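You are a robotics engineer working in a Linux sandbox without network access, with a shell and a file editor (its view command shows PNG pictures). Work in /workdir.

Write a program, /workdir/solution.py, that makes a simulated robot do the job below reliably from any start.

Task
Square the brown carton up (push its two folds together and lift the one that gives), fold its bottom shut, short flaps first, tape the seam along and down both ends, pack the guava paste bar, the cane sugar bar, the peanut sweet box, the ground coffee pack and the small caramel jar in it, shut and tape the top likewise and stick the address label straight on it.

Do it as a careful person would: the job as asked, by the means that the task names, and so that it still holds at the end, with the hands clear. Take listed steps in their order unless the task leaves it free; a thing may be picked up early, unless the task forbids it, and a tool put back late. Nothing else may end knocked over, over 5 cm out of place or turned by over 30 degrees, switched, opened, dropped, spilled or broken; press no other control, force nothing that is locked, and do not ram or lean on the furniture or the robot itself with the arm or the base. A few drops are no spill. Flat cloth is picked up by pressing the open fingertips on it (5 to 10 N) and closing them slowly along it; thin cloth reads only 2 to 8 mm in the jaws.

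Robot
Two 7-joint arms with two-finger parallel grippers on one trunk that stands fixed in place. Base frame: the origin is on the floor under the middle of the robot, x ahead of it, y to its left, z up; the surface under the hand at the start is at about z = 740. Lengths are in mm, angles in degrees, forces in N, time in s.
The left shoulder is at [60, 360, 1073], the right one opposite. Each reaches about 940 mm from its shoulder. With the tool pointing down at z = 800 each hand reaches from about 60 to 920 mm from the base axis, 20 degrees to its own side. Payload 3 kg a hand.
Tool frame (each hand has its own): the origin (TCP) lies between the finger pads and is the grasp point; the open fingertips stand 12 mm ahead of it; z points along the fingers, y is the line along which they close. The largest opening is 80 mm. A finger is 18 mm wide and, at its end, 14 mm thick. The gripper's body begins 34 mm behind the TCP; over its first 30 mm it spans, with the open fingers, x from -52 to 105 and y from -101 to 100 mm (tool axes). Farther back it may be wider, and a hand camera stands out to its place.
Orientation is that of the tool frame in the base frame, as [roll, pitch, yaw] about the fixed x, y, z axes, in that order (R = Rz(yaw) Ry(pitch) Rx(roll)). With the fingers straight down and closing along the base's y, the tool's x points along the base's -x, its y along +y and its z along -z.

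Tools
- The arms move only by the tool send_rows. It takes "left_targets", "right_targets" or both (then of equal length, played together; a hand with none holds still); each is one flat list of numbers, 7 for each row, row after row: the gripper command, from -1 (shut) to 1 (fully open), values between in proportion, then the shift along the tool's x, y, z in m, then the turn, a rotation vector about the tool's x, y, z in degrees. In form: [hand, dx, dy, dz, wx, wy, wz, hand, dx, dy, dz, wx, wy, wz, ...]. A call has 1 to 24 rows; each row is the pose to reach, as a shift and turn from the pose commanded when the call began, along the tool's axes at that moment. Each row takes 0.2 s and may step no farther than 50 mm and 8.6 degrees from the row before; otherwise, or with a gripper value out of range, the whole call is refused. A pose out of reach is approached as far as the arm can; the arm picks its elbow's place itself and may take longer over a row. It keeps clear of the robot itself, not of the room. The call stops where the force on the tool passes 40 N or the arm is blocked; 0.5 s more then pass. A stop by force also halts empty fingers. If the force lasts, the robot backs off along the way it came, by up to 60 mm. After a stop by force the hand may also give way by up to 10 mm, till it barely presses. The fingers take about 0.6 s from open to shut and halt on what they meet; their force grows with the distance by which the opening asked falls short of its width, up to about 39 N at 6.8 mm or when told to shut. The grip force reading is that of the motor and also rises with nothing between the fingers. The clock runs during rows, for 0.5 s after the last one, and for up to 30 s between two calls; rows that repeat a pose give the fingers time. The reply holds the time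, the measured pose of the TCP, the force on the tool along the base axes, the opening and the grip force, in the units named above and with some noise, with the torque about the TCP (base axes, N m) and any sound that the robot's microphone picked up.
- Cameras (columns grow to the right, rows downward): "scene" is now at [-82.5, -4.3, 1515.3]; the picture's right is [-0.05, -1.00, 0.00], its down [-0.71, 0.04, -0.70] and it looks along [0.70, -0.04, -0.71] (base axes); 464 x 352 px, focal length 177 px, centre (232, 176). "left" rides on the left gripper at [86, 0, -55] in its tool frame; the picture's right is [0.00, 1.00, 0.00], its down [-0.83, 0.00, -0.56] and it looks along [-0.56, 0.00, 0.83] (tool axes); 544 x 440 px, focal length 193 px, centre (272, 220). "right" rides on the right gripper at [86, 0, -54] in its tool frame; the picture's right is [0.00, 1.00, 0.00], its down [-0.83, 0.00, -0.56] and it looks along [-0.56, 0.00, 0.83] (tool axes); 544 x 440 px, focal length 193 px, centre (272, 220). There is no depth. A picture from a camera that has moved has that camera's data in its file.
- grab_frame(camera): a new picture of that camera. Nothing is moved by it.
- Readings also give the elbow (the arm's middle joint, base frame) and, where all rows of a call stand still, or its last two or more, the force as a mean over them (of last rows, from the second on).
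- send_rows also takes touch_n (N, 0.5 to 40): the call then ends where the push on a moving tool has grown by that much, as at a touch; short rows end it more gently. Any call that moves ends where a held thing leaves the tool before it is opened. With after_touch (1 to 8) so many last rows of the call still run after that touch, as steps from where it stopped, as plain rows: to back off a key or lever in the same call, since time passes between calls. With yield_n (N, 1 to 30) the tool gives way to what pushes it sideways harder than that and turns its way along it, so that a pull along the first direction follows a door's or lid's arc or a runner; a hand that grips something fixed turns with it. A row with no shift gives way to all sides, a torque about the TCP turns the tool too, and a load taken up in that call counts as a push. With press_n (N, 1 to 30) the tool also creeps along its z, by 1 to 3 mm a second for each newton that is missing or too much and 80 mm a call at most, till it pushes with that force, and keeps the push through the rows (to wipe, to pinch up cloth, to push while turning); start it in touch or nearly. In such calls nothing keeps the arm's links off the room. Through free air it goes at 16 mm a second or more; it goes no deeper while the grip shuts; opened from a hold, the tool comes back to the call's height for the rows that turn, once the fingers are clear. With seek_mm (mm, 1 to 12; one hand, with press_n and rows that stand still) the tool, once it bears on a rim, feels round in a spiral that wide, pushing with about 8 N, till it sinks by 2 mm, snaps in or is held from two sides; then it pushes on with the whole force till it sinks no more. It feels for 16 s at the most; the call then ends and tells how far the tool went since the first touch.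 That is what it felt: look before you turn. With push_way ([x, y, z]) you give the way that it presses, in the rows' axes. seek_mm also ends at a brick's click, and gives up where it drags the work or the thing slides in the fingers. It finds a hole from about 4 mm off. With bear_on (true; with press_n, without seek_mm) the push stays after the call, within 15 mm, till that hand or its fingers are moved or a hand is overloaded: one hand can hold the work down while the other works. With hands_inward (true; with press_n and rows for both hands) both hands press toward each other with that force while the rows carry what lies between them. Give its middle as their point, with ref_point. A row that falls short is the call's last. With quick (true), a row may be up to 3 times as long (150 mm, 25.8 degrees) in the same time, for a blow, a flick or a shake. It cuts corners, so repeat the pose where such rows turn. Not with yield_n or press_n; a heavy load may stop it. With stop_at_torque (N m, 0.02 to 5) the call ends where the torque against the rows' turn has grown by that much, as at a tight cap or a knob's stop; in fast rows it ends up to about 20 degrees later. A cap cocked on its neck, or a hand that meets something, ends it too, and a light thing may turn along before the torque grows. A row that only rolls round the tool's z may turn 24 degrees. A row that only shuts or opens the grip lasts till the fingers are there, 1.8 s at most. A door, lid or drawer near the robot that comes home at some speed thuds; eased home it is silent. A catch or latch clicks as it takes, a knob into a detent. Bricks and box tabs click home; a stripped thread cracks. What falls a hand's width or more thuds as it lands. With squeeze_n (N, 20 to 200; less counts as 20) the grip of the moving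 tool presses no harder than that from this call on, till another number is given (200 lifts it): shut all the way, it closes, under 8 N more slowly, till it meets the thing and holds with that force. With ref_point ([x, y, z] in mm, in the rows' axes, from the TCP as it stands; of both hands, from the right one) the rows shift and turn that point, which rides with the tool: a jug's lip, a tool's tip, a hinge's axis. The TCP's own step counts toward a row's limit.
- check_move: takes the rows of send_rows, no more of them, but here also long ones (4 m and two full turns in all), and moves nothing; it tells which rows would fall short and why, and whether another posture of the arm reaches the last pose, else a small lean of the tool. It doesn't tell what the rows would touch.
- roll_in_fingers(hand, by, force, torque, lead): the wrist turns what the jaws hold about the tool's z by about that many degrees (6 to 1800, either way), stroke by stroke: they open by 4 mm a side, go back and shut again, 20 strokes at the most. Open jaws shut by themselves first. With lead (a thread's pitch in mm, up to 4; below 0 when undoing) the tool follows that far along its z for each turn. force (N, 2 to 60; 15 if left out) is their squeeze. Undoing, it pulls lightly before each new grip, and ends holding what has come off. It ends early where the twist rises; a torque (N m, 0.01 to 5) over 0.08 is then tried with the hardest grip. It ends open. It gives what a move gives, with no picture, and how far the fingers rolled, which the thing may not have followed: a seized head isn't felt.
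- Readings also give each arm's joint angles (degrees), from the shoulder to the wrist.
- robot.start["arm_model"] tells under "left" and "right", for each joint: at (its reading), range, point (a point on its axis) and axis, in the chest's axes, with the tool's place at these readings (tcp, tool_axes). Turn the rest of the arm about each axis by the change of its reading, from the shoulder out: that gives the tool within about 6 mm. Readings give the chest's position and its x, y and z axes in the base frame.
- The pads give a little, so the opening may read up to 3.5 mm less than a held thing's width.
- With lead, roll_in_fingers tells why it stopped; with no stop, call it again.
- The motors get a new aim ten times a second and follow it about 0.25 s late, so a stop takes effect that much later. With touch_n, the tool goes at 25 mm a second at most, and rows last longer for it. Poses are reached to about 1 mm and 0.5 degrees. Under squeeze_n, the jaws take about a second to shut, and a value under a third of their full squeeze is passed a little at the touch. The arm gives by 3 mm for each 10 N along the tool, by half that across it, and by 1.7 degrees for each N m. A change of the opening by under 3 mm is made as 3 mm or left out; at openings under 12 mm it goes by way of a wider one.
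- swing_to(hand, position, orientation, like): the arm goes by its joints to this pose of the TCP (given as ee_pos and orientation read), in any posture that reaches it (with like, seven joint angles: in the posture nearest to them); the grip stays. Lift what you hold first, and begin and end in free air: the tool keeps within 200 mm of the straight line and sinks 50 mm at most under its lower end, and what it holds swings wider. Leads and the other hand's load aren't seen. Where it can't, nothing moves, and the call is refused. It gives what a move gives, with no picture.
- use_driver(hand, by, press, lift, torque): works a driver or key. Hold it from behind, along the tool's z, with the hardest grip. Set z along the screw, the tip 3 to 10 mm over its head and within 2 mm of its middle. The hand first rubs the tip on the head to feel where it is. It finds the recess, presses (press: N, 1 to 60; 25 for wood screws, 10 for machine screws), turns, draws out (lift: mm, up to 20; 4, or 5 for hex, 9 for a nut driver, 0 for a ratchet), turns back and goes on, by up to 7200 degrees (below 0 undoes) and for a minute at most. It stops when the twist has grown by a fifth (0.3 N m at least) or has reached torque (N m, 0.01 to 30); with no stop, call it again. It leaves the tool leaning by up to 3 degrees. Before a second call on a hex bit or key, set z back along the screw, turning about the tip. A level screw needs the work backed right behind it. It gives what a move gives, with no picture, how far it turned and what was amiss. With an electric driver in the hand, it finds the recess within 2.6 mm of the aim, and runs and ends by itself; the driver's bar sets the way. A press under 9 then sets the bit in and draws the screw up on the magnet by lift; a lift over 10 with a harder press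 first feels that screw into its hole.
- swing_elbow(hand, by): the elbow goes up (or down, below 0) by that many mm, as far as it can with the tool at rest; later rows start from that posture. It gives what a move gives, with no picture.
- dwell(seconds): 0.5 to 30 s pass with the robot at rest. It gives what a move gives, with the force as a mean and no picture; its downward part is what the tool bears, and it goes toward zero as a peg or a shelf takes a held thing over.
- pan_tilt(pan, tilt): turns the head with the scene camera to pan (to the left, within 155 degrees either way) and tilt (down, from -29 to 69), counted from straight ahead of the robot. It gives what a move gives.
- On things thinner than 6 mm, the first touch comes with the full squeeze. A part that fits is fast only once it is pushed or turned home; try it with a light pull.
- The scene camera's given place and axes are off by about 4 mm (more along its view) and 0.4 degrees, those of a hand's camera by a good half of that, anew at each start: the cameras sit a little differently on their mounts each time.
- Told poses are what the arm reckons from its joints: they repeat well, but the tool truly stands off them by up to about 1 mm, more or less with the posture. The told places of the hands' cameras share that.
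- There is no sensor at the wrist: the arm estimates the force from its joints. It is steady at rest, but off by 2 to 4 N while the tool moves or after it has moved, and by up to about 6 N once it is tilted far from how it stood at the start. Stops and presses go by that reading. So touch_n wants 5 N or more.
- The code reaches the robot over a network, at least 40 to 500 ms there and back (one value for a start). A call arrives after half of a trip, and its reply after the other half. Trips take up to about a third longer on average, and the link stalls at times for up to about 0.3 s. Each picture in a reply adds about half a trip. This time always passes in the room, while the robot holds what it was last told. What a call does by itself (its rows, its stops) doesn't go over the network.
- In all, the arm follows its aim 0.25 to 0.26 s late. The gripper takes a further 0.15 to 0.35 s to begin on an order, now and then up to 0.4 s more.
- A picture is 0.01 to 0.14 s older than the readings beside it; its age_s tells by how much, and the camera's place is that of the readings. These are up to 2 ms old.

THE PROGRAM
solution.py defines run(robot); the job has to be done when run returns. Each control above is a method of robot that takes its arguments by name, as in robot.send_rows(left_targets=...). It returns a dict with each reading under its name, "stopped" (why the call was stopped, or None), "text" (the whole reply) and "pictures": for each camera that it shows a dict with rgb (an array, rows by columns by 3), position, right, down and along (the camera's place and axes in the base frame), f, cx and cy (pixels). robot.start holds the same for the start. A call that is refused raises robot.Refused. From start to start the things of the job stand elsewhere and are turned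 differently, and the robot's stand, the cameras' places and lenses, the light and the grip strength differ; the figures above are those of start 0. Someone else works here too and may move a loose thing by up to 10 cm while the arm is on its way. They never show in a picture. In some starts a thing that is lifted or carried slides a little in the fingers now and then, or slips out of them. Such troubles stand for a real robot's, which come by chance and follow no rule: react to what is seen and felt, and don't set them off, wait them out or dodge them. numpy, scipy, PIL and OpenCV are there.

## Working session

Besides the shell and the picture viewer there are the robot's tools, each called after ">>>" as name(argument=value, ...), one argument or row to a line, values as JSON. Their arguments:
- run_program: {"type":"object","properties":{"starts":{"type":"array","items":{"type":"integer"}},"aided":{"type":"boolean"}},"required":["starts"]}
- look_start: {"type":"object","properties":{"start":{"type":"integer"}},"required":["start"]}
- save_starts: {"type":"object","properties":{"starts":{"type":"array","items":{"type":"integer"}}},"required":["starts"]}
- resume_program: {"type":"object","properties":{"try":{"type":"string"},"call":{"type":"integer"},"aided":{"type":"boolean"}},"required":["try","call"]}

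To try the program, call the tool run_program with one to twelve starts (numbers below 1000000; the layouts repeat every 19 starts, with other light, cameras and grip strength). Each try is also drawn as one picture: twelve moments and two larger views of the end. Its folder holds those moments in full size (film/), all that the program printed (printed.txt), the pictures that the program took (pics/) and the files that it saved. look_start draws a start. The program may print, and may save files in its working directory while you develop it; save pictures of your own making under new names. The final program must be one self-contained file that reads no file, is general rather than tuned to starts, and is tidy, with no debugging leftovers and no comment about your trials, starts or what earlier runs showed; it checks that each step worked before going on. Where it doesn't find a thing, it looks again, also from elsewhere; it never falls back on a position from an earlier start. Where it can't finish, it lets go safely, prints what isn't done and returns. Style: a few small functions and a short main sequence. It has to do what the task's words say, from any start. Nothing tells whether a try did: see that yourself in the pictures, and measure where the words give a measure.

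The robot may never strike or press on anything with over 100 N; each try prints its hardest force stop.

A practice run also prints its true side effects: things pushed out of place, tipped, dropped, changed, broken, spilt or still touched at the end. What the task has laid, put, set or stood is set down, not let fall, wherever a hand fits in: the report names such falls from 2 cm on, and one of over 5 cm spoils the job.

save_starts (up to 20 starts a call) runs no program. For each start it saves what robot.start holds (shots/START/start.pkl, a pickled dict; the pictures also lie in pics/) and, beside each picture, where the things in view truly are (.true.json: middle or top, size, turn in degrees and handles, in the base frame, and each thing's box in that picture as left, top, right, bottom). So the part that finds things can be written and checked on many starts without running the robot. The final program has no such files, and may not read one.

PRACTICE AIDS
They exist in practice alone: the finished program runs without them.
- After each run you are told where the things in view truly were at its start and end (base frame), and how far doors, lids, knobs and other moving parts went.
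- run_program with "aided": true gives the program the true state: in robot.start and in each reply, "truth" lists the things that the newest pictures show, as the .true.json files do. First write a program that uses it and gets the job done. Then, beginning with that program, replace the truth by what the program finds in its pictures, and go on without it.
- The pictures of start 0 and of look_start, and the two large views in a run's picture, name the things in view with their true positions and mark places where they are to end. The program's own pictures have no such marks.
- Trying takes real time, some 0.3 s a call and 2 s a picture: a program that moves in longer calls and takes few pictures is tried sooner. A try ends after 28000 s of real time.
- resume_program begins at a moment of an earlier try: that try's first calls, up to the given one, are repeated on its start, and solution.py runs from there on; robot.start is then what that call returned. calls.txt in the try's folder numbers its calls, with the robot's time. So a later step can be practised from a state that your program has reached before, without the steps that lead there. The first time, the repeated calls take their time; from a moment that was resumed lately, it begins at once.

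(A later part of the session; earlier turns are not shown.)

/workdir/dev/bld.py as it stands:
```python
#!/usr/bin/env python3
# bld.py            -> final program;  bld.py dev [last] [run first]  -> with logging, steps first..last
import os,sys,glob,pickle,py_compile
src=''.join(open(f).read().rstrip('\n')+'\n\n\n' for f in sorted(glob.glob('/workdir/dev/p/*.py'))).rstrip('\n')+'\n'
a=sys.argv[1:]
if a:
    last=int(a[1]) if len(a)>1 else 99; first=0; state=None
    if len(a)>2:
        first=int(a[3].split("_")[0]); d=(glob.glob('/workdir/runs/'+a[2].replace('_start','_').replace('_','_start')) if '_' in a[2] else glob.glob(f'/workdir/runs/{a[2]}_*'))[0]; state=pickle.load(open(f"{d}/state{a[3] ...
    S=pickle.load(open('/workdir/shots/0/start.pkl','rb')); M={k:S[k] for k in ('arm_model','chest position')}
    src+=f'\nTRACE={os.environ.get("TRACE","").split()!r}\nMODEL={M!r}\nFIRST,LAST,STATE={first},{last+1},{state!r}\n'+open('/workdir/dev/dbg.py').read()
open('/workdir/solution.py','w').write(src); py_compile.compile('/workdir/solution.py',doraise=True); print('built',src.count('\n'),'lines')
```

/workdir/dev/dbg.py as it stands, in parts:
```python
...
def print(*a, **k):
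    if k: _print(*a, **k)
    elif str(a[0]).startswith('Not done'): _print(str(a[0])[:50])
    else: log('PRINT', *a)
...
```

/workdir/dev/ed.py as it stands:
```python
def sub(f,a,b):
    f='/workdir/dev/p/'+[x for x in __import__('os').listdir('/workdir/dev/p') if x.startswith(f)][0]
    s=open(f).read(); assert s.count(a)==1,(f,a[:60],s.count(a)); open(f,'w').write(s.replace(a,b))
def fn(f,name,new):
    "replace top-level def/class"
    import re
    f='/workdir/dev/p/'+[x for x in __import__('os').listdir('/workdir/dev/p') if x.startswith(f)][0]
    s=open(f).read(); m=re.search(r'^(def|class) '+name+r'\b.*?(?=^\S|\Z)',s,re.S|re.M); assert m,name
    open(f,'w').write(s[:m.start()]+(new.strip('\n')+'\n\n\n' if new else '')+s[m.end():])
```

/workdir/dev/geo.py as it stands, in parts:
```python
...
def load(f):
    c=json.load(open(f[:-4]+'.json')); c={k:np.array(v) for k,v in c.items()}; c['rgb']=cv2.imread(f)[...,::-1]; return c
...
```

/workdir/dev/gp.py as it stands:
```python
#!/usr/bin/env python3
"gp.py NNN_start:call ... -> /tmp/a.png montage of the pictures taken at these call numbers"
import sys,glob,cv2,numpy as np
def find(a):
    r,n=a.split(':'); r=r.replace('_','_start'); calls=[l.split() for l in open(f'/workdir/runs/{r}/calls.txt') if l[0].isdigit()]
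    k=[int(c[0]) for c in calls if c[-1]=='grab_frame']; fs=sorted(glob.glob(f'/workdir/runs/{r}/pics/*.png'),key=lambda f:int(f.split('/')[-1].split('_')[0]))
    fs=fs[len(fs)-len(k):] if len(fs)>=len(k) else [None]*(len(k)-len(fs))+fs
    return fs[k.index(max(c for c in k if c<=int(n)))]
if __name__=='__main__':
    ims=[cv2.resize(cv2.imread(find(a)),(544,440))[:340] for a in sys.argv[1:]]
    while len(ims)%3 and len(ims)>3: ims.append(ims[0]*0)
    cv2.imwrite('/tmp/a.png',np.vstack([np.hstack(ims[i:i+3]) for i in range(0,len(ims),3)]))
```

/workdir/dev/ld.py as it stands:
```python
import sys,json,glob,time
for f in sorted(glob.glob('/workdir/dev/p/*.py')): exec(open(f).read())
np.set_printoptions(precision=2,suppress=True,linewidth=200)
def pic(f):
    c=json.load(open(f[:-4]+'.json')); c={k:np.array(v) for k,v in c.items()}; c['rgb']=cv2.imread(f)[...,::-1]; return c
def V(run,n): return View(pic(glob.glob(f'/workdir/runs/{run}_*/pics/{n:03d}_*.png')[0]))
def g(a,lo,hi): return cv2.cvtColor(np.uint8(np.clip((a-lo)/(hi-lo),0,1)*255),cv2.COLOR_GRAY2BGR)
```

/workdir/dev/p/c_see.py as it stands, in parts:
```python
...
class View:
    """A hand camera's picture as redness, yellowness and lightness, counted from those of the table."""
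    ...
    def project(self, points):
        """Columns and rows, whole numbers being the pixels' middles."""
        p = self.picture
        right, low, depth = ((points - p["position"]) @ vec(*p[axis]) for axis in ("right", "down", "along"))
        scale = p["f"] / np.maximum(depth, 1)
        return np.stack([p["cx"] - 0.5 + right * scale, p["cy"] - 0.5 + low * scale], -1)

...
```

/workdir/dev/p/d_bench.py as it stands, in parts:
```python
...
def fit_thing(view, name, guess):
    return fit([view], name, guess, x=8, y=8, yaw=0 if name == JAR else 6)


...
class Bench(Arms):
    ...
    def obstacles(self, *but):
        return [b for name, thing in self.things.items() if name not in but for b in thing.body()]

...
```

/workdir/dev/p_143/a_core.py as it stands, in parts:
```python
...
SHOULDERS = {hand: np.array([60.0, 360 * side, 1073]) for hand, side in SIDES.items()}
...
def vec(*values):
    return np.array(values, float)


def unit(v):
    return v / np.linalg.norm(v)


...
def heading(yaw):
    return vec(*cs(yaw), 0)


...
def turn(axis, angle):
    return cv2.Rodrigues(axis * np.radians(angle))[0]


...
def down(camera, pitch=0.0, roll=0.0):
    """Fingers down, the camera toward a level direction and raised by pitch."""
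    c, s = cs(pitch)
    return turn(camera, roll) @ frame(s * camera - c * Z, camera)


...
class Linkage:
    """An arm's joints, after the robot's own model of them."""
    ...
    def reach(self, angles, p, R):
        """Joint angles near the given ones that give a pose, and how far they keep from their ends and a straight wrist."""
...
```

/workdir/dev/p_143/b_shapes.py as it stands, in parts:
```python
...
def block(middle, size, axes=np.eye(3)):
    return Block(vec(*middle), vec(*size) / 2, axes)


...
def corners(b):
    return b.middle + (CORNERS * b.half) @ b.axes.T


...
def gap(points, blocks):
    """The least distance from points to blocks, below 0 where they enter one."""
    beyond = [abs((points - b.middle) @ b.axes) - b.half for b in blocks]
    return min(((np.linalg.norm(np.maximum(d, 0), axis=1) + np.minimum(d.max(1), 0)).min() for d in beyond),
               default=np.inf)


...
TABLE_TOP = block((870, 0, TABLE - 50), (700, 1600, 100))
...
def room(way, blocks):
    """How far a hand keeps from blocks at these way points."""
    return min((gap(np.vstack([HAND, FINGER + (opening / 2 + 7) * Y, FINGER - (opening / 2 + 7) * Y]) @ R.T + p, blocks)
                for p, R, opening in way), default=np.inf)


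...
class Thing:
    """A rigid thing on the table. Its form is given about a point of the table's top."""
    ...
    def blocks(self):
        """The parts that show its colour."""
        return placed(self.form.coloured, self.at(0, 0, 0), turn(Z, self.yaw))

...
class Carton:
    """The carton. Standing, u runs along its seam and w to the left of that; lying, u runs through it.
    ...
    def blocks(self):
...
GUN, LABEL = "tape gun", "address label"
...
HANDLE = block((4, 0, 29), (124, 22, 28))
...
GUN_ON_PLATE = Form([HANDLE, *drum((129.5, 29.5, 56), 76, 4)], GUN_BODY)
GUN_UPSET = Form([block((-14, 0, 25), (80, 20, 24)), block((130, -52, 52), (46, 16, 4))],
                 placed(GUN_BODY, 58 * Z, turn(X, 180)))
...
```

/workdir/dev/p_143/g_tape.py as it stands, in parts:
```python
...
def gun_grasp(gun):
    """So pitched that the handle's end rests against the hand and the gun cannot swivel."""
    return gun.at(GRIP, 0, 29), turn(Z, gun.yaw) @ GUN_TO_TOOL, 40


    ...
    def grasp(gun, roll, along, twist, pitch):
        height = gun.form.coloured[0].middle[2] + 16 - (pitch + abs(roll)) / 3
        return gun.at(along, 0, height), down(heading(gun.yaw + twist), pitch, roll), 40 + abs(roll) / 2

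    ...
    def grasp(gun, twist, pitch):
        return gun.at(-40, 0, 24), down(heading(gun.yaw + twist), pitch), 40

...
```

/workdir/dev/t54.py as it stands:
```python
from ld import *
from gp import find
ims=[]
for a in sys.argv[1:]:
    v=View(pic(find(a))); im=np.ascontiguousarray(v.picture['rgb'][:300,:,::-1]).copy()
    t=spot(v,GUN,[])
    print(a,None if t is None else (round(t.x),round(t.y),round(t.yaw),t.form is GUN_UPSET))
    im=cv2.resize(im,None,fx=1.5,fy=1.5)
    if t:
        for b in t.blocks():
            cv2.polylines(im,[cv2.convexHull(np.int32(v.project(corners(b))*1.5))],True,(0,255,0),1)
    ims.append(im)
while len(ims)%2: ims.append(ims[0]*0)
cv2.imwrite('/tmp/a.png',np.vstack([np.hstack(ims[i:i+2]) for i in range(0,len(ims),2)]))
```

View /tmp/a.png

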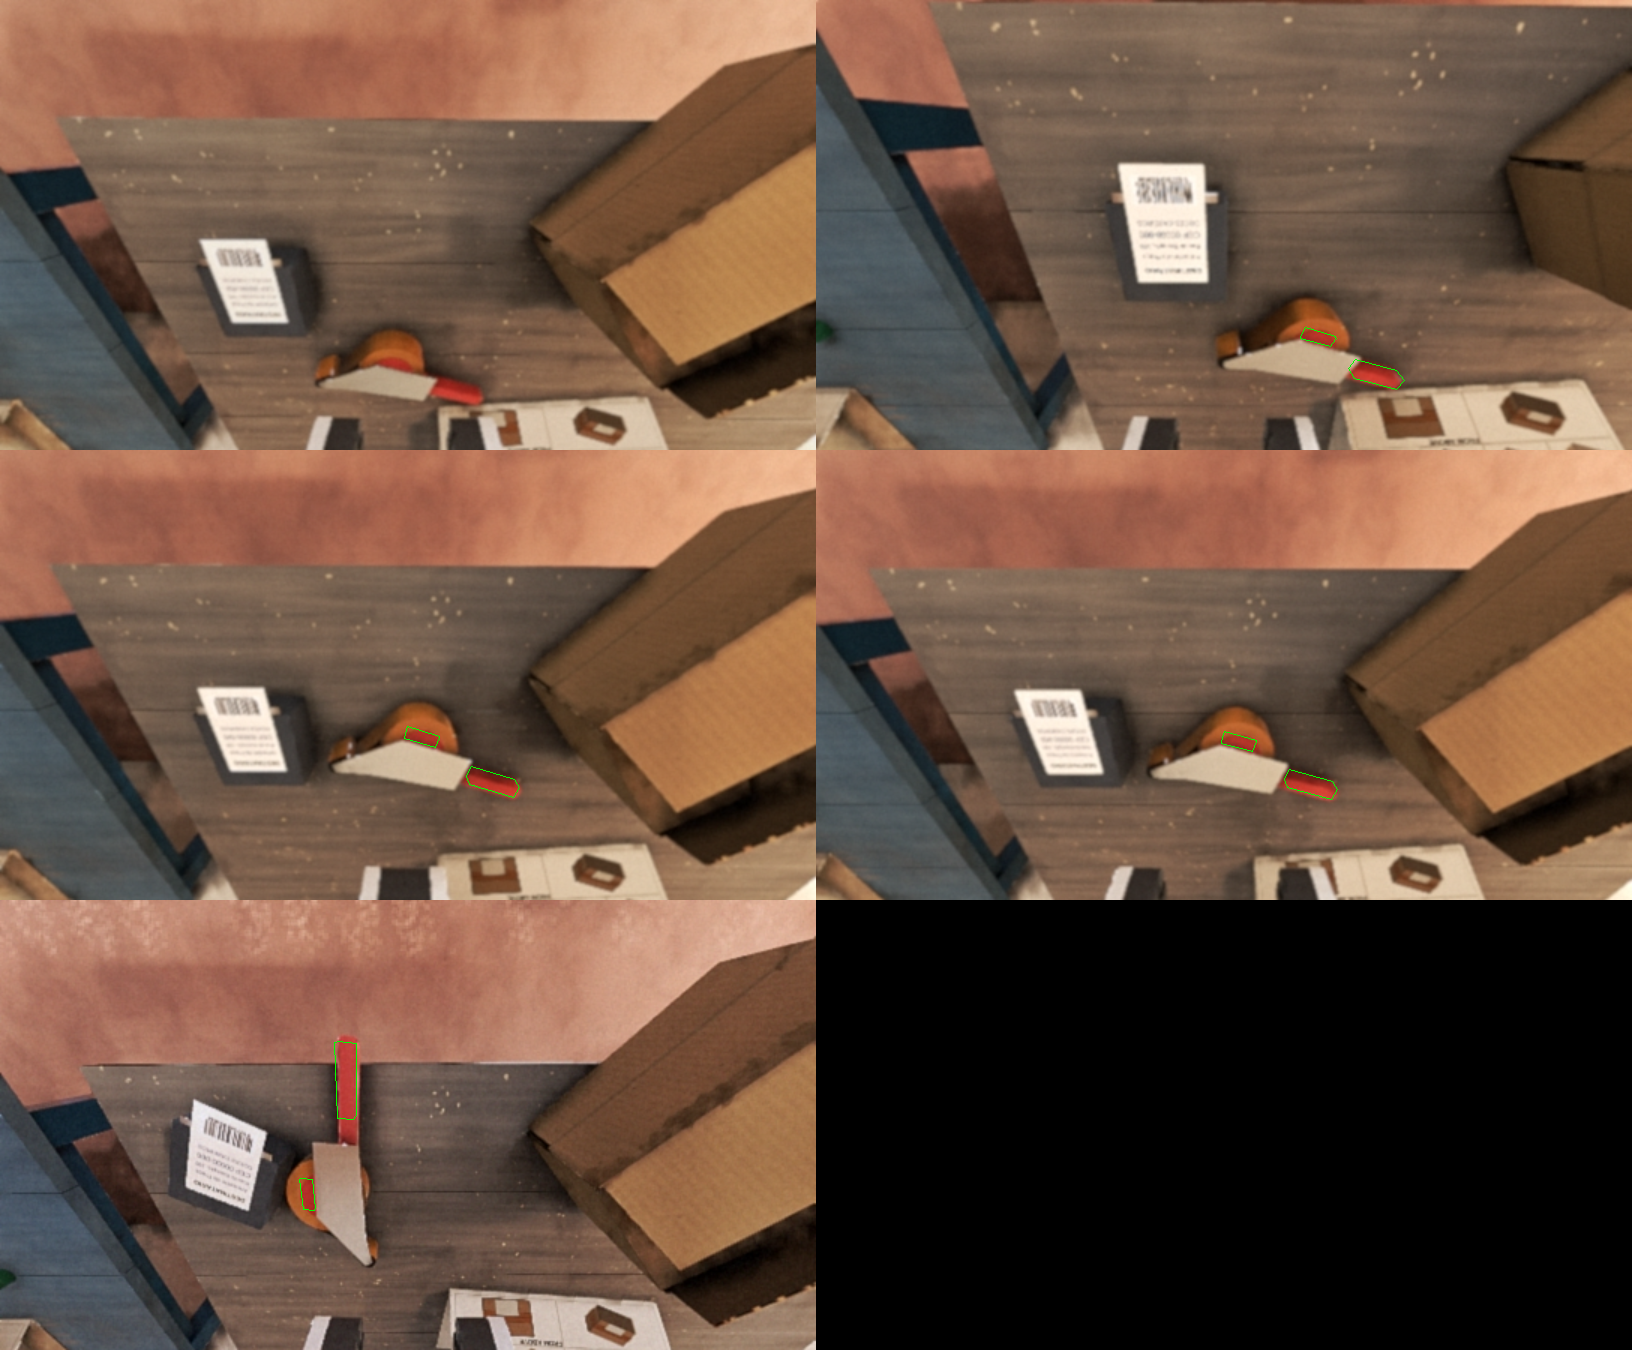

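```bash
cd /workdir/dev; timeout 550 python3 vis.py; ./bld.py dev 7 134_143 7_171
```

```text
coffee 42 share [0.79 0.82 0.88] err50/max [2.2 4. ] bad []
peanut 37 share [0.94 0.95 0.97] err50/max [3.1 4.5] bad [(107, 'r', 0.99, None), (12, 'r', 0.98, None)]
guava 42 share [0.48 0.91 0.96] err50/max [2.7 5.2] bad [(120, 'r', 0.48, None)]
cane 42 share [0.92 0.94 0.97] err50/max [2.8 4.3] bad []
jar 42 share [0.76 0.88 0.93] err50/max [2.1  4.95] bad []
gun 42 share [0.82 0.84 0.85] err50/max [ 3.65 39.28] bad [(130, 'r', 0.86, np.float64(62.4)), (126, 'r', 0.86, np.float64(45.5)), (111, 'r', 0.84, np.float64(59.2)), (107, 'r', 0.86, np.float64(43.5)), (12, 'r', 0.84, np.float64(42.9))]
label 38 share [0.98 0.99 1.  ] err50/max [3.2  4.93] bad []
resume 134_start143 call 171
built 1712 lines
```

```bash
cd /workdir/dev; for d in 131_start130 131_start126; do grep "FIT.*tape gun" /workdir/runs/$d/log.txt | head -3; done; python3 -c "
import json;L=json.load(open('lay.json'));print(L['12']['gun'],L['16']['gun'])"
```

```text
FIT 5 tape gun 0.86 673 -408 1 | err 2.0 -3.0 -0.2 tilt 0
FIT 119 tape gun 0.87 674 -408 0 | err 3.5 -3.0 -0.6 tilt 0
FIT 122 tape gun 0.93 674 -407 0 | err 2.8 -1.8 -0.8 tilt 0
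FIT 5 tape gun 0.86 671 -356 4 | err 1.2 -4.5 -0.9 tilt 0
FIT 96 tape gun 0.87 671 -356 4 | err 1.2 -4.8 -0.5 tilt 0
FIT 99 tape gun 0.89 669 -354 5 | err -1.2 -3.0 -0.3 tilt 0
[670, -310, 10] [650, -350, 2]
```

>>> resume_program(
  try="134_start143",
  call=171,
  aided=true,
)

```text
start 143: the program ran to its end; ended at 816 s after 228 calls; force stops 0; side effects: yard tape gun on the floor; picture: runs/144_start143/film.png
truly, at the start (base frame, mm): guava paste bar middle [806.0, 346.0, 756.0], turned -155.0 degrees; brown carton inside top [665.0, 25.0, 828.0], turned -90.0 degrees; cane sugar bar middle [671.0, 233.0, 754.0], turned 81.0 degrees; peanut sweet box middle [859.0, 243.0, 757.0], turned 49.0 degrees; ground coffee pack middle [708.0, 439.0, 759.0], turned -9.0 degrees; small caramel jar middle [587.0, 319.0, 770.0], turned 78.0 degrees; address label middle [695.0, -535.0, 815.0], turned -90.0 degrees; brown carton back bottom flap middle [616.0, -145.0, 752.0], turned to 0.0 degrees (shut 90.0, open 0.0); brown carton back wall middle [710.0, -145.0, 752.0], turned to 178.0 degrees (shut 90.0, open 0.0); red tape gun middle [724.0, -366.0, 769.0], turned 2.0 degrees; brown carton back top flap middle [804.0, -145.0, 752.0], turned to 0.0 degrees (shut 90.0, open 0.0); brown carton front bottom flap middle [616.0, 25.0, 742.0], turned to 0.0 degrees (shut 90.0, open 0.0); brown carton left bottom flap middle [620.0, 60.0, 749.0], turned to 0.0 degrees (shut 90.0, open 0.0); brown carton left wall middle [710.0, 60.0, 749.0], turned to 2.0 degrees (shut 90.0, open 0.0); brown carton front top flap middle [804.0, 25.0, 742.0], turned to 0.0 degrees (shut 90.0, open 0.0); brown carton left top flap middle [800.0, 60.0,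 749.0], turned to 0.0 degrees (shut 90.0, open 0.0)
truly, at the end (base frame, mm): brown carton middle [671.0, 50.0, 876.0], turned 128.0 degrees; guava paste bar middle [806.0, 346.0, 756.0], turned -155.0 degrees; cane sugar bar middle [600.0, 432.0, 754.0], turned 90.0 degrees; peanut sweet box middle [859.0, 243.0, 757.0], turned 49.0 degrees; ground coffee pack middle [708.0, 439.0, 759.0], turned -9.0 degrees; small caramel jar middle [587.0, 319.0, 770.0], turned 78.0 degrees; address label middle [695.0, -535.0, 815.0], turned -90.0 degrees; brown carton left bottom flap middle [650.0, -63.0, 925.0], turned to 88.0 degrees (shut 90.0, open 0.0); brown carton left wall middle [676.0, -98.0, 876.0], turned to 88.4 degrees (shut 90.0, open 0.0); brown carton front bottom flap middle [651.0, 34.0, 962.0], turned to 35.1 degrees (shut 90.0, open 0.0); brown carton right bottom flap middle [552.0, 60.0, 924.0], turned to 88.6 degrees (shut 90.0, open 0.0); brown carton back bottom flap middle [558.0, -32.0, 953.0], turned to 52.7 degrees (shut 90.0, open 0.0); brown carton right wall middle [526.0, 94.0, 876.0], turned to 88.4 degrees (shut 90.0, open 0.0); brown carton back wall middle [531.0, -53.0, 876.0], turned to 91.6 degrees (shut 90.0, open 0.0); brown carton left top flap middle [676.0, -98.0, 787.0], turned to -0.0 degrees (shut 90.0, open 0.0); label feeder middle [721.0, -535.0, 777.0], turned -90.0 degrees
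truly, parts that move: brown carton back bottom flap turns from 90 (shut) to 0 (open) degrees: 0 at the start, 0 to 52.8 on the way, 52.7 at the end; brown carton back wall turns from 90 (shut) to 0 (open) degrees: 178 at the start, 91.6 to 178 on the way, 91.6 at the end; brown carton back top flap turns from 90 (shut) to 0 (open) degrees: 0 at the start, 0 to 1.7 on the way, 1.2 at the end; brown carton front bottom flap turns from 90 (shut) to 0 (open) degrees: 0 at the start, 0 to 35.8 on the way, 35.1 at the end; brown carton left bottom flap turns from 90 (shut) to 0 (open) degrees: 0 at the start, 0 to 88.5 on the way, 88 at the end; brown carton left wall turns from 90 (shut) to 0 (open) degrees: 2 at the start, 2 to 88.4 on the way, 88.4 at the end; brown carton front top flap turns from 90 (shut) to 0 (open) degrees: 0 at the start, 0 to 1.7 on the way, 0.9 at the end; brown carton left top flap turns from 90 (shut) to 0 (open) degrees: 0 at the start, 0 to 0 on the way, -0 at the end
Not done:
```

```bash
cd /workdir/dev; cut -c1-210 /workdir/runs/144_start143/log.txt | grep -v "^FIT.* 0\.[0-6]" | head -70
```

```text
STEP 7 tape the bottom n=171 t=362
  172 t366 lookouts>swing r[620 -330 1100] F[-1 2 0] w29.9 q[-6 1 10 113 0 66 3]
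FIT 173 tape gun 0.88 1014 -160 -150
FIT 173 tape gun 0.92 936 -246 -108
FIT 173 tape gun 0.99 941 -223 74
FIT 173 tape gun 0.92 937 -246 -108
  174 t369 lookouts>swing r[700 -480 1060] F[1 0 0] w29.9 q[-11 18 0 95 0 66 -11]
FIT 175 tape gun 0.87 948 -215 70 | err 11.0 31.0 -179.2 tilt 176
FIT 175 tape gun 0.87 948 -216 70 | err 11.0 30.0 -179.0 tilt 176
FIT 175 tape gun 0.85 940 -240 -108 | err 2.5 5.8 2.5 tilt 176
  176 t373 lookouts>swing r[800 -261 1100] F[1 1 0] w29.9 q[12 29 -5 77 1 62 7]
FIT 177 tape gun 0.93 934 -247 -108 | err -2.5 -0.8 3.1 tilt 176
FIT 177 tape gun 0.82 939 -233 70 | err 2.0 13.0 -179.0 tilt 176
FIT 177 tape gun 0.94 935 -247 -108 | err -2.0 -1.0 2.8 tilt 176
  178 t381 draw_gun_near>swing r[800 -362 960] F[0 1 0] w29.9 q[-12 37 15 84 -12 52 -174]
  179 t384 find_gun>draw_gun_near r[842 -361 822] F[0 0 0] w0.0
  180 t386 draw_gun_near>press r[844 -361 810] F[-7 0 18] w0.0
  181 t390 draw_gun_near>rub r[714 -320 808] F[4 0 14] w0.0
  182 t392 find_gun>draw_gun_near r[709 -321 949] F[0 0 -1] w0.0
  183 t396 lookouts>swing r[620 -330 1100] F[1 1 -1] w0.0 q[0 1 3 113 0 66 3]
FIT 184 tape gun 0.78 814 -179 72 | err 7.5 23.0 -177.5 tilt 176
FIT 184 tape gun 0.91 806 -203 -108 | err -0.5 -1.2 2.5 tilt 176
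FIT 184 tape gun 0.91 807 -203 -109 | err -0.2 -1.0 2.4 tilt 176
  185 t402 approach>swing r[819 -165 984] F[0 0 1] w0.0 q[14 53 1 50 -1 77 -57]
  186 t403 approach>approach r[819 -165 894] F[-1 0 -1] w40.0
FIT 187 tape gun 0.99 803 -218 -111 | err -4.0 -15.5 -0.1 tilt 176
  188 t405 approach>swing r[817 -180 984] F[0 1 0] w40.0 q[13 51 1 53 -1 76 -55]
  189 t406 approach>approach r[818 -181 895] F[0 0 0] w40.0
FIT 190 tape gun 0.99 802 -222 -109 | err -5.5 -20.0 1.6 tilt 176
FELT room tape g 28
  191 t408 hold_gun>take r[817 -183 813] F[0 1 -1] w40.0 the right forearm leant on something, up to 24 N stopped in row 3 (right hand): the arm was blocked (forearm on something outside); the commanded pose is
FAIL 7 tape the bottom Failed stopped in row 3 (right hand): the arm was blocked (forearm on something outside); the commanded pose is now the measured one @ tape_shut>lay_out_for_taping>find_gun>turn_gun_over>
    bbf=53 btf=1 fbf=35 ftf=1 lbf=88 lw=88 rbf=89
PRINT Trouble at 'tape the bottom': stopped in row 3 (right hand): the arm was blocked (forearm on something outside); the commanded pose is now the measured one
  195 t411 let_go>grip r[817 -183 813] F[0 1 0] w40.0 the right forearm leant on something, up to 8 N
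  196 t413 let_go r[816 -183 852] F[1 1 -2] w40.0 the right forearm leant on something, up to 8 N
  197 t417 let_go>withdraw r[815 -184 1078] F[0 0 1] w40.0
  198 t420 let_go>withdraw r[621 -330 1081] F[0 1 0] w40.0
  199 t423 park>swing r[620 -330 1100] F[1 0 -1] w40.0 q[6 1 -3 113 0 66 3]
  200 t425 let_go>grip l[600 200 1190] F[1 -1 0] w49.9
  201 t427 let_go l[600 200 1230] F[-1 -1 -2] w49.9
  202 t428 let_go>withdraw l[561 211 1229] F[0 -2 0] w49.9
  203 t430 let_go>withdraw l[619 330 1230] F[0 -2 2] w49.9
  204 t433 park>swing l[620 330 1100] F[1 0 1] w49.9 q[3 1 0 113 0 66 3]
  205 t436 measure_carton>swing l[600 200 1191] F[0 -2 1] w49.9 q[7 -3 2 107 23 74 -86]
  206 t440 measure_carton>swing r[600 -240 1190] F[-1 0 -1] w40.0 q[8 -4 -3 108 22 75 -90]
FIT 207 card 0.98 bottom up 617 -21 -46.6 c89 flaps [86 97 36 54] | true in [620 -24 921] yaw 134.0 bw [551 -80 876] bbf=53 btf=1 fbf=35 ftf=1 lbf=88 lw=88 rbf=89
STEP 7 tape the bottom n=208 t=440
  209 t445 lookouts>swing r[620 -330 1100] F[0 2 0] w40.0 q[6 1 -3 113 0 66 3]
FIT 210 tape gun 0.78 815 -178 72 | err 8.2 24.0 -177.5 tilt 176
  211 t450 approach>swing r[820 -164 984] F[0 1 0] w40.0 q[13 54 2 48 -2 78 -57]
  212 t452 approach>approach r[820 -164 893] F[-1 2 -1] w40.0
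  214 t453 approach>swing r[816 -183 984] F[1 1 0] w40.0 q[12 51 2 54 -2 75 -55]
  215 t455 approach>approach r[816 -182 895] F[0 0 0] w40.0
FELT room tape g 29
  217 t457 hold_gun>take r[817 -184 813] F[1 0 0] w40.0 the right forearm leant on something, up to 20 N stopped in row 3 (right hand): the arm was blocked (forearm on something outside); the commanded pose is 
FAIL 7 tape the bottom Failed stopped in row 3 (right hand): the arm was blocked (forearm on something outside); the commanded pose is now the measured one @ tape_shut>lay_out_for_taping>find_gun>turn_gun_over>
    bbf=53 btf=1 fbf=34 ftf=2 lbf=88 lw=88 rbf=89
PRINT Trouble at 'tape the bottom': stopped in row 3 (right hand): the arm was blocked (forearm on something outside); the commanded pose is now the measured one
  221 t460 let_go>grip r[817 -184 813] F[1 0 0] w40.0 the right forearm leant on something, up to 8 N
  222 t462 let_go r[817 -185 853] F[1 0 -1] w40.0 the right forearm leant on something, up to 8 N
  223 t466 let_go>withdraw r[816 -186 1079] F[0 0 1] w40.0
  224 t470 let_go>withdraw r[620 -330 1081] F[1 2 -1] w40.0
  225 t474 park>swing r[620 -330 1100] F[0 1 -1] w40.0 q[-2 1 5 113 0 66 3]
  226 t475 let_go>grip l[600 200 1190] F[1 -2 1] w49.9
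  227 t478 let_go l[600 200 1230] F[0 2 -1] w49.9
  228 t479 let_go>withdraw l[562 212 1229] F[1 -1 1] w49.9
  229 t481 let_go>withdraw l[620 330 1230] F[0 -3 1] w49.9
  230 t484 park>swing l[620 330 1100] F[1 0 1] w49.9 q[5 1 -2 113 0 66 3]
  231 t487 measure_carton>swing l[600 199 1190] F[1 -1 0] w49.9 q[9 -3 1 107 23 73 -86]
```

```bash
cd /workdir/dev; cut -c1-230 /workdir/runs/144_start143/log.txt | grep -v "^FIT.* 0\.[0-6]\|let_go\|park>\|measure_carton\|^PRINT\|bbf=" | sed -n 50,140p
```

```text
  241 t505 approach>approach r[817 -182 894] F[0 1 -1] w40.0
FELT room tape g 29
  243 t507 hold_gun>take r[817 -184 813] F[0 0 0] w40.0 the right forearm leant on something, up to 15 N stopped in row 3 (right hand): the arm was blocked (forearm on something outside); the commanded pose is now the measured one
FAIL 7 tape the bottom Failed stopped in row 3 (right hand): the arm was blocked (forearm on something outside); the commanded pose is now the measured one @ tape_shut>lay_out_for_taping>find_gun>turn_gun_over>hold_gun>take>move><
STEP 7 tape the bottom n=260 t=538
  261 t544 lookouts>swing r[620 -330 1101] F[0 1 -1] w40.0 q[0 1 3 113 0 66 3]
FIT 262 tape gun 0.78 814 -178 73 | err 7.0 24.0 -176.0 tilt 176
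FIT 262 tape gun 0.90 806 -204 -108 | err -1.0 -1.5 2.5 tilt 176
  263 t550 approach>swing r[818 -165 984] F[0 1 -1] w40.0 q[14 53 1 50 -1 77 -57]
  264 t551 approach>approach r[819 -166 894] F[1 2 1] w40.0
FIT 265 tape gun 0.99 802 -218 -111 | err -4.5 -16.2 -0.1 tilt 176
  266 t552 approach>swing r[817 -181 984] F[0 0 0] w40.0 q[13 51 1 53 -1 76 -55]
  267 t554 approach>approach r[817 -181 894] F[0 1 0] w40.0
FELT room tape g 31
  269 t556 hold_gun>take r[818 -183 814] F[0 0 0] w40.0 the right forearm leant on something, up to 21 N stopped in row 3 (right hand): the arm was blocked (forearm on something outside); the commanded pose is now the measured one
FAIL 7 tape the bottom Failed stopped in row 3 (right hand): the arm was blocked (forearm on something outside); the commanded pose is now the measured one @ tape_shut>lay_out_for_taping>find_gun>turn_gun_over>hold_gun>take>move><
STEP 7 tape the bottom n=286 t=588
  287 t594 lookouts>swing r[620 -330 1100] F[0 0 0] w40.0 q[4 1 -1 113 0 66 3]
FIT 288 tape gun 0.78 815 -177 72 | err 8.2 25.0 -177.5 tilt 176
FIT 288 tape gun 0.91 806 -204 -108 | err -0.8 -1.5 2.5 tilt 176
FIT 288 tape gun 0.91 806 -202 -109 | err -0.5 -0.2 2.4 tilt 176
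  289 t599 approach>swing r[819 -165 984] F[0 1 0] w40.0 q[14 54 2 49 -2 77 -56]
  290 t600 approach>approach r[818 -166 894] F[0 1 -2] w40.0
FIT 291 tape gun 0.99 800 -226 -112 | err -6.8 -24.2 -0.5 tilt 176
  292 t602 approach>swing r[815 -189 984] F[0 1 -2] w40.0 q[12 49 2 56 -1 74 -55]
  293 t604 approach>approach r[815 -189 895] F[0 2 1] w40.0
FIT 294 tape gun 0.99 802 -220 -109 | err -4.8 -18.0 1.8 tilt 176
FELT room tape g 30
  295 t606 hold_gun>take r[816 -182 813] F[0 1 0] w40.0 the right forearm leant on something, up to 23 N stopped in row 3 (right hand): the arm was blocked (forearm on something outside); the commanded pose is now the measured one
FAIL 7 tape the bottom Failed stopped in row 3 (right hand): the arm was blocked (forearm on something outside); the commanded pose is now the measured one @ tape_shut>lay_out_for_taping>find_gun>turn_gun_over>hold_gun>take>move><
STEP 7 tape the bottom n=312 t=638
  313 t643 lookouts>swing r[620 -330 1100] F[0 1 0] w40.0 q[1 1 2 113 0 66 3]
FIT 314 tape gun 0.78 814 -178 73 | err 7.0 24.0 -176.4 tilt 176
FIT 314 tape gun 0.92 806 -203 -108 | err -0.8 -1.2 2.5 tilt 176
FIT 314 tape gun 0.91 807 -203 -109 | err -0.2 -0.8 2.4 tilt 176
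  315 t648 approach>swing r[819 -166 984] F[0 0 -2] w40.0 q[13 53 2 50 -2 77 -56]
  316 t650 approach>approach r[819 -165 894] F[0 1 -1] w40.0
FELT room tape g 29
  318 t652 hold_gun>take r[819 -175 813] F[0 0 -1] w40.0 the right forearm leant on something, up to 26 N stopped in row 3 (right hand): the arm was blocked (forearm on something outside); the commanded pose is now the measured on
FAIL 7 tape the bottom Failed stopped in row 3 (right hand): the arm was blocked (forearm on something outside); the commanded pose is now the measured one @ tape_shut>lay_out_for_taping>find_gun>turn_gun_over>hold_gun>take>move><
STEP 7 tape the bottom n=335 t=683
  336 t689 lookouts>swing r[620 -330 1100] F[-1 1 0] w40.0 q[4 1 -1 113 0 66 3]
FIT 337 tape gun 0.78 814 -178 72 | err 7.0 24.0 -176.6 tilt 176
FIT 337 tape gun 0.91 807 -202 -109 | err -0.2 -0.5 2.4 tilt 176
  338 t694 approach>swing r[820 -165 984] F[-1 -1 0] w40.0 q[13 54 2 48 -2 78 -56]
  339 t696 approach>approach r[820 -165 895] F[0 1 0] w40.0
FIT 340 tape gun 1.00 802 -222 -110 | err -5.0 -20.2 0.8 tilt 176
  341 t698 approach>swing r[816 -186 984] F[-1 0 -1] w40.0 q[12 50 2 56 -2 74 -56]
  342 t699 approach>approach r[816 -184 894] F[0 2 0] w40.0
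FIT 343 tape gun 1.00 802 -221 -110 | err -5.0 -19.2 0.8 tilt 176
FELT room tape g 34
  344 t701 hold_gun>take r[816 -184 804] F[-1 0 0] w40.0
  345 t703 hold_gun>take r[816 -184 764] F[-1 1 0] w40.0
  346 t705 take>grip r[816 -184 764] F[-2 1 0] w21.8
  347 t712 find_gun>turn_gun_over r[759 -338 1060] F[1 1 -4] w21.8
  348 t715 turn_gun_over>carry r[701 -397 1080] F[-1 2 -5] w21.8
  349 t720 find_gun>turn_gun_over r[740 -404 1015] F[-1 2 -4] w21.8
  350 t726 find_gun>turn_gun_over r[560 -372 814] F[0 0 -4] w21.6
  351 t727 find_gun>turn_gun_over r[554 -370 778] F[-6 1 14] w21.8
  352 t730 turn_gun_over>grip r[554 -370 779] F[1 1 -1] w39.8 heard: thud
  353 t732 find_gun>turn_gun_over r[553 -371 922] F[0 2 -2] w39.8
  354 t734 lookouts>swing r[620 -330 1100] F[0 0 0] w39.8 q[19 1 -16 113 0 66 3]
  356 t738 lookouts>swing r[700 -480 1060] F[0 1 -2] w39.8 q[-10 18 0 95 0 66 -11]
  358 t742 lookouts>swing r[800 -261 1100] F[-1 1 -1] w39.8 q[12 29 -5 76 1 62 7]
  360 t746 lookouts>swing r[560 -100 1200] F[0 1 0] w39.8 q[25 0 3 99 0 80 28]
FAIL 7 tape the bottom Failed not to be seen: tape gun @ tape_shut>lay_out_for_taping>find_gun>find
STEP 7 tape the bottom n=378 t=776
  379 t781 lookouts>swing r[620 -330 1100] F[1 2 -1] w39.8 q[11 1 -8 113 0 66 3]
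  381 t785 lookouts>swing r[700 -479 1060] F[-1 1 1] w39.8 q[-10 19 -1 95 0 66 -11]
  383 t788 lookouts>swing r[800 -259 1099] F[-1 0 0] w39.8 q[12 29 -5 76 0 63 8]
  385 t792 lookouts>swing r[560 -99 1200] F[0 1 -1] w39.8 q[24 0 3 100 0 80 28]
FAIL 7 tape the bottom Failed not to be seen: tape gun @ tape_shut>lay_out_for_taping>find_gun>find
```

```bash
cd /workdir/dev; cat > t55.py <<'E'
from ld import *
import pickle
s=pickle.load(open('/workdir/shots/0/start.pkl','rb'))
L=Linkage(s,'right')
print(L.points, L.tcp)
def pts(angles):
    R, shift, points = np.eye(3), np.zeros(3), []
    for point, axis, angle in zip(L.points, L.axes, angles - L.zero):
        points.append(R @ point + shift); ax=R@axis
        R = turn(ax, angle) @ R
        shift = points[-1] - R @ point
    return np.array(points), R@L.tcp+shift
c=Carton(617,-21,-46.6,'bottom up',89,86,97,36,54)
for p in ([817,-183,894],[817,-183,813],[817,-183,764]):
    R=down(heading(-110))
    a,m=L.reach(vec(13,51,1,53,-1,76,-55),vec(*p),R)
    P,t=pts(a); print(a,m,t); print(P)
    print([round(gap((P[3]+k*(P[5]-P[3]))[None],c.blocks())) for k in np.linspace(0,1,11)])
E
python3 t55.py; grep -h "forearm leant" /workdir/runs/13[14]_start*/log.txt | cut -c1-150 | awk '{print $3}' | sort | uniq -c
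```

```text
[[  60.  -360.  1072.9]
 [  60.  -360.  1072.9]
 [  86.2 -347.6 1387.6]
 [ 157.  -306.  1380. ]
 [ 459.  -127.4 1203.5]
 [ 459.  -127.4 1203.5]
 [ 534.6  -82.4 1096.5]] [534.6 -82.4 996.5]
[ 12.48  54.81   1.16  60.1   -1.04  65.1  -56.41] 30.098507898623794 [ 816.4  -183.14  893.92]
[[  60.   -360.   1072.9 ]
 [  60.   -360.   1072.9 ]
 [ 312.17 -304.16 1255.03]
 [ 358.14 -292.26 1187.61]
 [ 730.86 -203.82 1100.9 ]
 [ 730.86 -203.82 1100.9 ]
 [ 816.39 -183.14  993.92]]
[386, 356, 327, 299, 272, 246, 220, 196, 175, 161, 156]
[ 12.52  62.13   1.1   58.99  -1.13  58.89 -56.38] 28.987349084861528 [ 816.86 -183.03  813.01]
[[  60.   -360.   1072.9 ]
 [  60.   -360.   1072.9 ]
 [ 332.75 -299.43 1220.6 ]
 [ 369.96 -289.52 1147.68]
 [ 731.35 -203.76 1020.01]
 [ 731.35 -203.76 1020.01]
 [ 816.86 -183.03  913.01]]
[353, 320, 287, 255, 224, 194, 165, 140, 120, 107, 105]
[ 12.56  67.75   1.06  56.07  -1.18  56.17 -56.38] 26.07488917847465 [ 816.26 -183.18  764.12]
[[  60.   -360.   1072.9 ]
 [  60.   -360.   1072.9 ]
 [ 345.51 -296.37 1192.52]
 [ 375.58 -288.09 1116.18]
 [ 730.71 -203.91  971.09]
 [ 730.71 -203.91  971.09]
 [ 816.24 -183.18  864.12]]
[330, 296, 262, 228, 194, 161, 131, 106, 89, 85, 94]
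      3 open_out>press
      1 set_down>grip
      1 set_down>lower
     11 square_up>open_out
      1 square_up>overbend
```

```bash
cd /workdir/dev; grep "^FIT.*tape gun.*tilt 17" /workdir/runs/1[2-4]*_start*/log.txt | grep " 0.9[5-9] \| 1.00 " | sed 's/.workdir.runs.//' | cut -c1-110 | awk 'NR%2==1' | head -20
cat > t56.py <<'E'
from ld import *
from gp import find
ims=[]
for a,t in (('144_143:187',(807,-202,-110)),('144_143:190',(807,-202,-110)),('144_143:343',(807,-202,-110))):
    v=View(pic(find(a))); im=np.ascontiguousarray(v.picture['rgb'][:300,:,::-1]).copy()
    for H in (HANDLE,HANDLE._replace(middle=vec(4,0,25))):
        r,s=fit_thing(v,GUN,Thing(*t,GUN_UPSET._replace(coloured=[H])))
        print(a,round(r.x-t[0]),round(r.y-t[1]),round(r.yaw-t[2]),round(s,2))
    for b in r.blocks(): cv2.polylines(im,[cv2.convexHull(np.int32(v.project(corners(b))))],True,(0,255,0),1)
    ims.append(im)
cv2.imwrite('/tmp/a.png',np.hstack(ims))
E
python3 t56.py
```

```text
121_start119/log.txt:FIT 184 tape gun 0.99 632 -407 -5 | err 32.5 -1.8 0.9 tilt 175
121_start119/log.txt:FIT 213 tape gun 0.96 745 -307 -67 | err -5.0 2.0 3.1 tilt 176
121_start119/log.txt:FIT 219 tape gun 0.99 757 -330 -70 | err 7.2 -21.2 0.4 tilt 176
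121_start119/log.txt:FIT 246 tape gun 0.99 716 -321 -54 | err 1.5 -1.8 -0.5 tilt 176
134_start143/log.txt:FIT 195 tape gun 0.99 942 -222 74 | err 4.5 24.0 -175.0 tilt 176
134_start143/log.txt:FIT 241 tape gun 0.95 966 -232 68 | err 3.5 25.0 -176.5 tilt 176
134_start143/log.txt:FIT 263 tape gun 0.95 967 -233 68 | err 4.0 24.2 -176.5 tilt 176
134_start143/log.txt:FIT 307 tape gun 0.95 966 -234 64 | err 3.0 23.0 -179.5 tilt 176
134_start143/log.txt:FIT 307 tape gun 0.95 966 -234 64 | err 3.0 23.0 -179.5 tilt 176
142_start143/log.txt:FIT 258 tape gun 0.99 802 -216 -109 | err -3.5 -15.5 1.2 tilt 176
142_start143/log.txt:FIT 284 tape gun 0.99 800 -221 -110 | err -5.5 -20.0 0.2 tilt 176
143_start143/log.txt:FIT 216 tape gun 1.00 818 -170 72 | err 10.5 29.5 -178.8 tilt 176
143_start143/log.txt:FIT 249 tape gun 0.99 804 -217 -108 | err -4.8 -18.2 0.1 tilt 176
143_start143/log.txt:FIT 278 tape gun 0.95 830 -210 -115 | err -3.2 -12.5 -1.2 tilt 176
144_start143/log.txt:FIT 187 tape gun 0.99 803 -218 -111 | err -4.0 -15.5 -0.1 tilt 176
144_start143/log.txt:FIT 213 tape gun 1.00 802 -220 -111 | err -4.5 -18.0 0.2 tilt 176
144_start143/log.txt:FIT 239 tape gun 1.00 802 -220 -111 | err -4.5 -18.2 0.2 tilt 176
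144_start143/log.txt:FIT 265 tape gun 0.99 802 -218 -111 | err -4.5 -16.2 -0.1 tilt 176
144_start143/log.txt:FIT 291 tape gun 0.99 800 -226 -112 | err -6.8 -24.2 -0.5 tilt 176
144_start143/log.txt:FIT 317 tape gun 0.99 805 -214 -111 | err -2.2 -11.5 0.1 tilt 176
144_143:187 7 13 -1 0.84
144_143:187 7 13 -2 0.86
144_143:190 6 12 1 0.8
144_143:190 6 10 1 0.81
144_143:343 8 17 0 0.83
144_143:343 8 16 0 0.84
```

View /tmp/a.png

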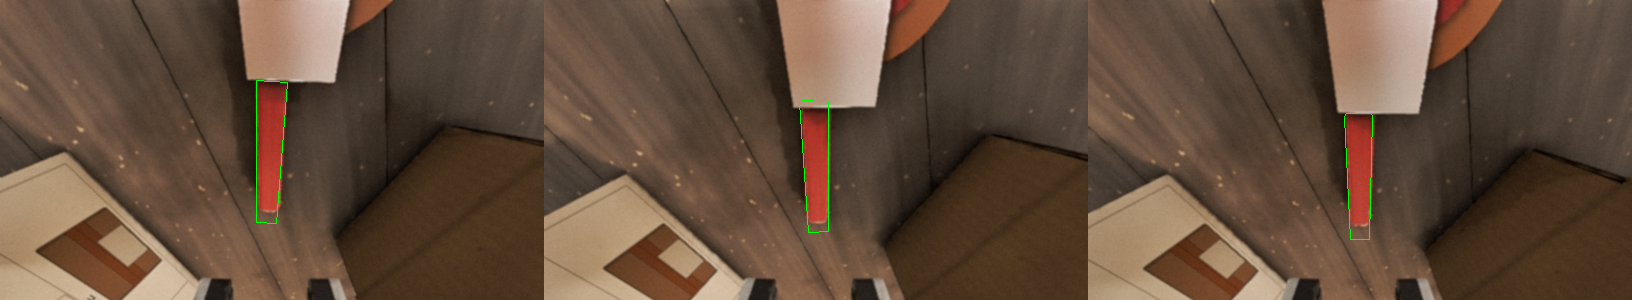

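```bash
cd /workdir/dev; cat > e_tmp.py <<'E'
from ed import sub,fn
sub('b_','block((-14, 0, 25), (80, 20, 24))','block((-3, 0, 25), (106, 20, 24))')
E
python3 e_tmp.py
cat > t56.py <<'E'
from ld import *
from gp import find
for a,t in (('144_143:187',(807,-202,-110)),('144_143:190',(807,-202,-110)),('144_143:343',(807,-202,-110)),('121_119:184',(599.5,-405,-6)),('121_119:219',(750,-309,-70)),('121_119:246',(714.5,-319,-53.5)),('143_143:278',(833,-197.5,-114))):
    v=View(pic(find(a)))
    r,s=fit_thing(v,GUN,Thing(*t,GUN_UPSET))
    print(a,round(r.x-t[0]),round(r.y-t[1]),round(r.yaw-t[2]),round(s,2))
E
python3 t56.py; python3 t54.py 144_143:175 144_143:177 144_143:184 143_143:175 143_143:182 143_143:213 121_119:181 121_119:210 121_119:243; grep "FIT \(181\|210\|243\) tape" /workdir/runs/121_start119/log.txt
```

```text
144_143:187 2 -2 -1 0.99
144_143:190 2 2 0 0.97
144_143:343 3 2 -1 0.93
121_119:184 9 0 1 0.98
121_119:219 0 -2 0 0.99
121_119:246 4 -6 0 0.99
143_143:278 4 4 -1 0.8
144_143:175 None
144_143:177 (936, -242, -108, True)
144_143:184 (809, -196, -108, True)
143_143:175 None
143_143:182 (805, -198, -108, True)
143_143:213 (807, -192, -107, True)
121_119:181 (597, -404, -6, True)
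121_119:210 None
121_119:243 (712, -316, -53, True)
FIT 181 tape gun 0.30 537 -392 167 | err -63.0 13.5 173.4 tilt 175
FIT 181 tape gun 0.35 595 -409 -26 | err -5.0 -3.8 -19.5 tilt 175
FIT 181 tape gun 0.33 699 -452 142 | err 99.2 -47.0 148.0 tilt 175
FIT 181 tape gun 0.88 597 -404 -6 | err -3.0 1.0 0.1 tilt 175
FIT 243 tape gun 0.29 716 -324 127 | err 1.8 -5.0 -179.2 tilt 176
FIT 243 tape gun 0.39 706 -320 -73 | err -7.8 -0.8 -19.2 tilt 176
FIT 243 tape gun 0.26 681 -269 -66 | err -33.0 50.0 -11.5 tilt 176
FIT 243 tape gun 0.95 712 -318 -52 | err -1.5 0.8 1.8 tilt 176
```

```bash
cd /workdir/dev; cat > e_tmp.py <<'E'
from ed import sub,fn
sub('d_','''class Bench(Arms):''','''def arm_room(hand, way, obstacles):
    """How far the hand, on its way in to a grasp, and the bulge on the forearm's left side keep from obstacles."""
    p, R, opening = way
    ahead = unit((p - SHOULDERS[hand]) * (1, 1, 0))
    bulge = p - 207 * R[:, 2] - 88 * ahead + 80 * np.cross(Z, ahead)
    return min(room([(p - back * R[:, 2], R, opening) for back in (0, 60, 130)], obstacles),
               gap(bulge[None], obstacles) - 55)


class Bench(Arms):''')
sub('d_','''        """The room that the hand has at a grasp, or the arm's joints (at ease mm a degree) where that is less."""
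        p, R, opening = way
        free = room([(p - back * R[:, 2], R, opening) for back in (0, 60, 130)], [*obstacles, TABLE_TOP])
''','''        """The room that the arm has at a grasp, or its joints (at ease mm a degree) where that is less."""
        free = arm_room(hand, way, [*obstacles, TABLE_TOP])
''')
sub('g_','if room([grasp(gun, *style)], bench.carton.blocks()) < 2:','if arm_room("right", grasp(gun, *style), bench.carton.blocks()) < 2:')
E
python3 e_tmp.py; cat > t55.py <<'E'
from ld import *
c=Carton(617,-21,-46.6,'bottom up',89,86,97,36,54)
for z in (894,830,813,764):
    p=vec(817,-183,z);R=down(heading(-110)); print(z,arm_room('right',(p,R,40),c.blocks()),room([(p,R,40)],c.blocks()))
for g in ((670,-310,0),(650,-290,10),(720,-290,0)):
  for c in (Carton(626,-25,-45,'bottom up',89,86,97,36,54),Carton(626,-25,-45,'bottom up',89,86,97,54,25)):
    w=gun_grasp(Thing(*g,GUN_ON_PLATE)); p,R,_=w; ahead = unit((p - SHOULDERS['right']) * (1, 1, 0))
    print(g,arm_room('right',w,c.blocks()),gap((p - 207 * R[:, 2] - 88 * ahead + 80 * np.cross(Z, ahead))[None],c.blocks())-55)
E
python3 t55.py; ./bld.py dev 7 134_143 7_171
```

```text
894 28.933463174807102 28.933463174807102
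830 4.911343093882714 28.916176982580506
813 -5.639502151004997 28.916176982580506
764 -26.294712892266833 28.916176982580506
(670, -310, 0) 37.20639414100601 73.45012430220433
(670, -310, 0) 37.20639414100601 73.45012430220433
(650, -290, 10) 15.177322891012357 83.3019272848401
(650, -290, 10) 15.177322891012357 83.3019272848401
(720, -290, 0) 19.731044022731453 28.38284574890163
(720, -290, 0) 19.731044022731453 28.279397939974842
resume 134_start143 call 171
built 1720 lines
```

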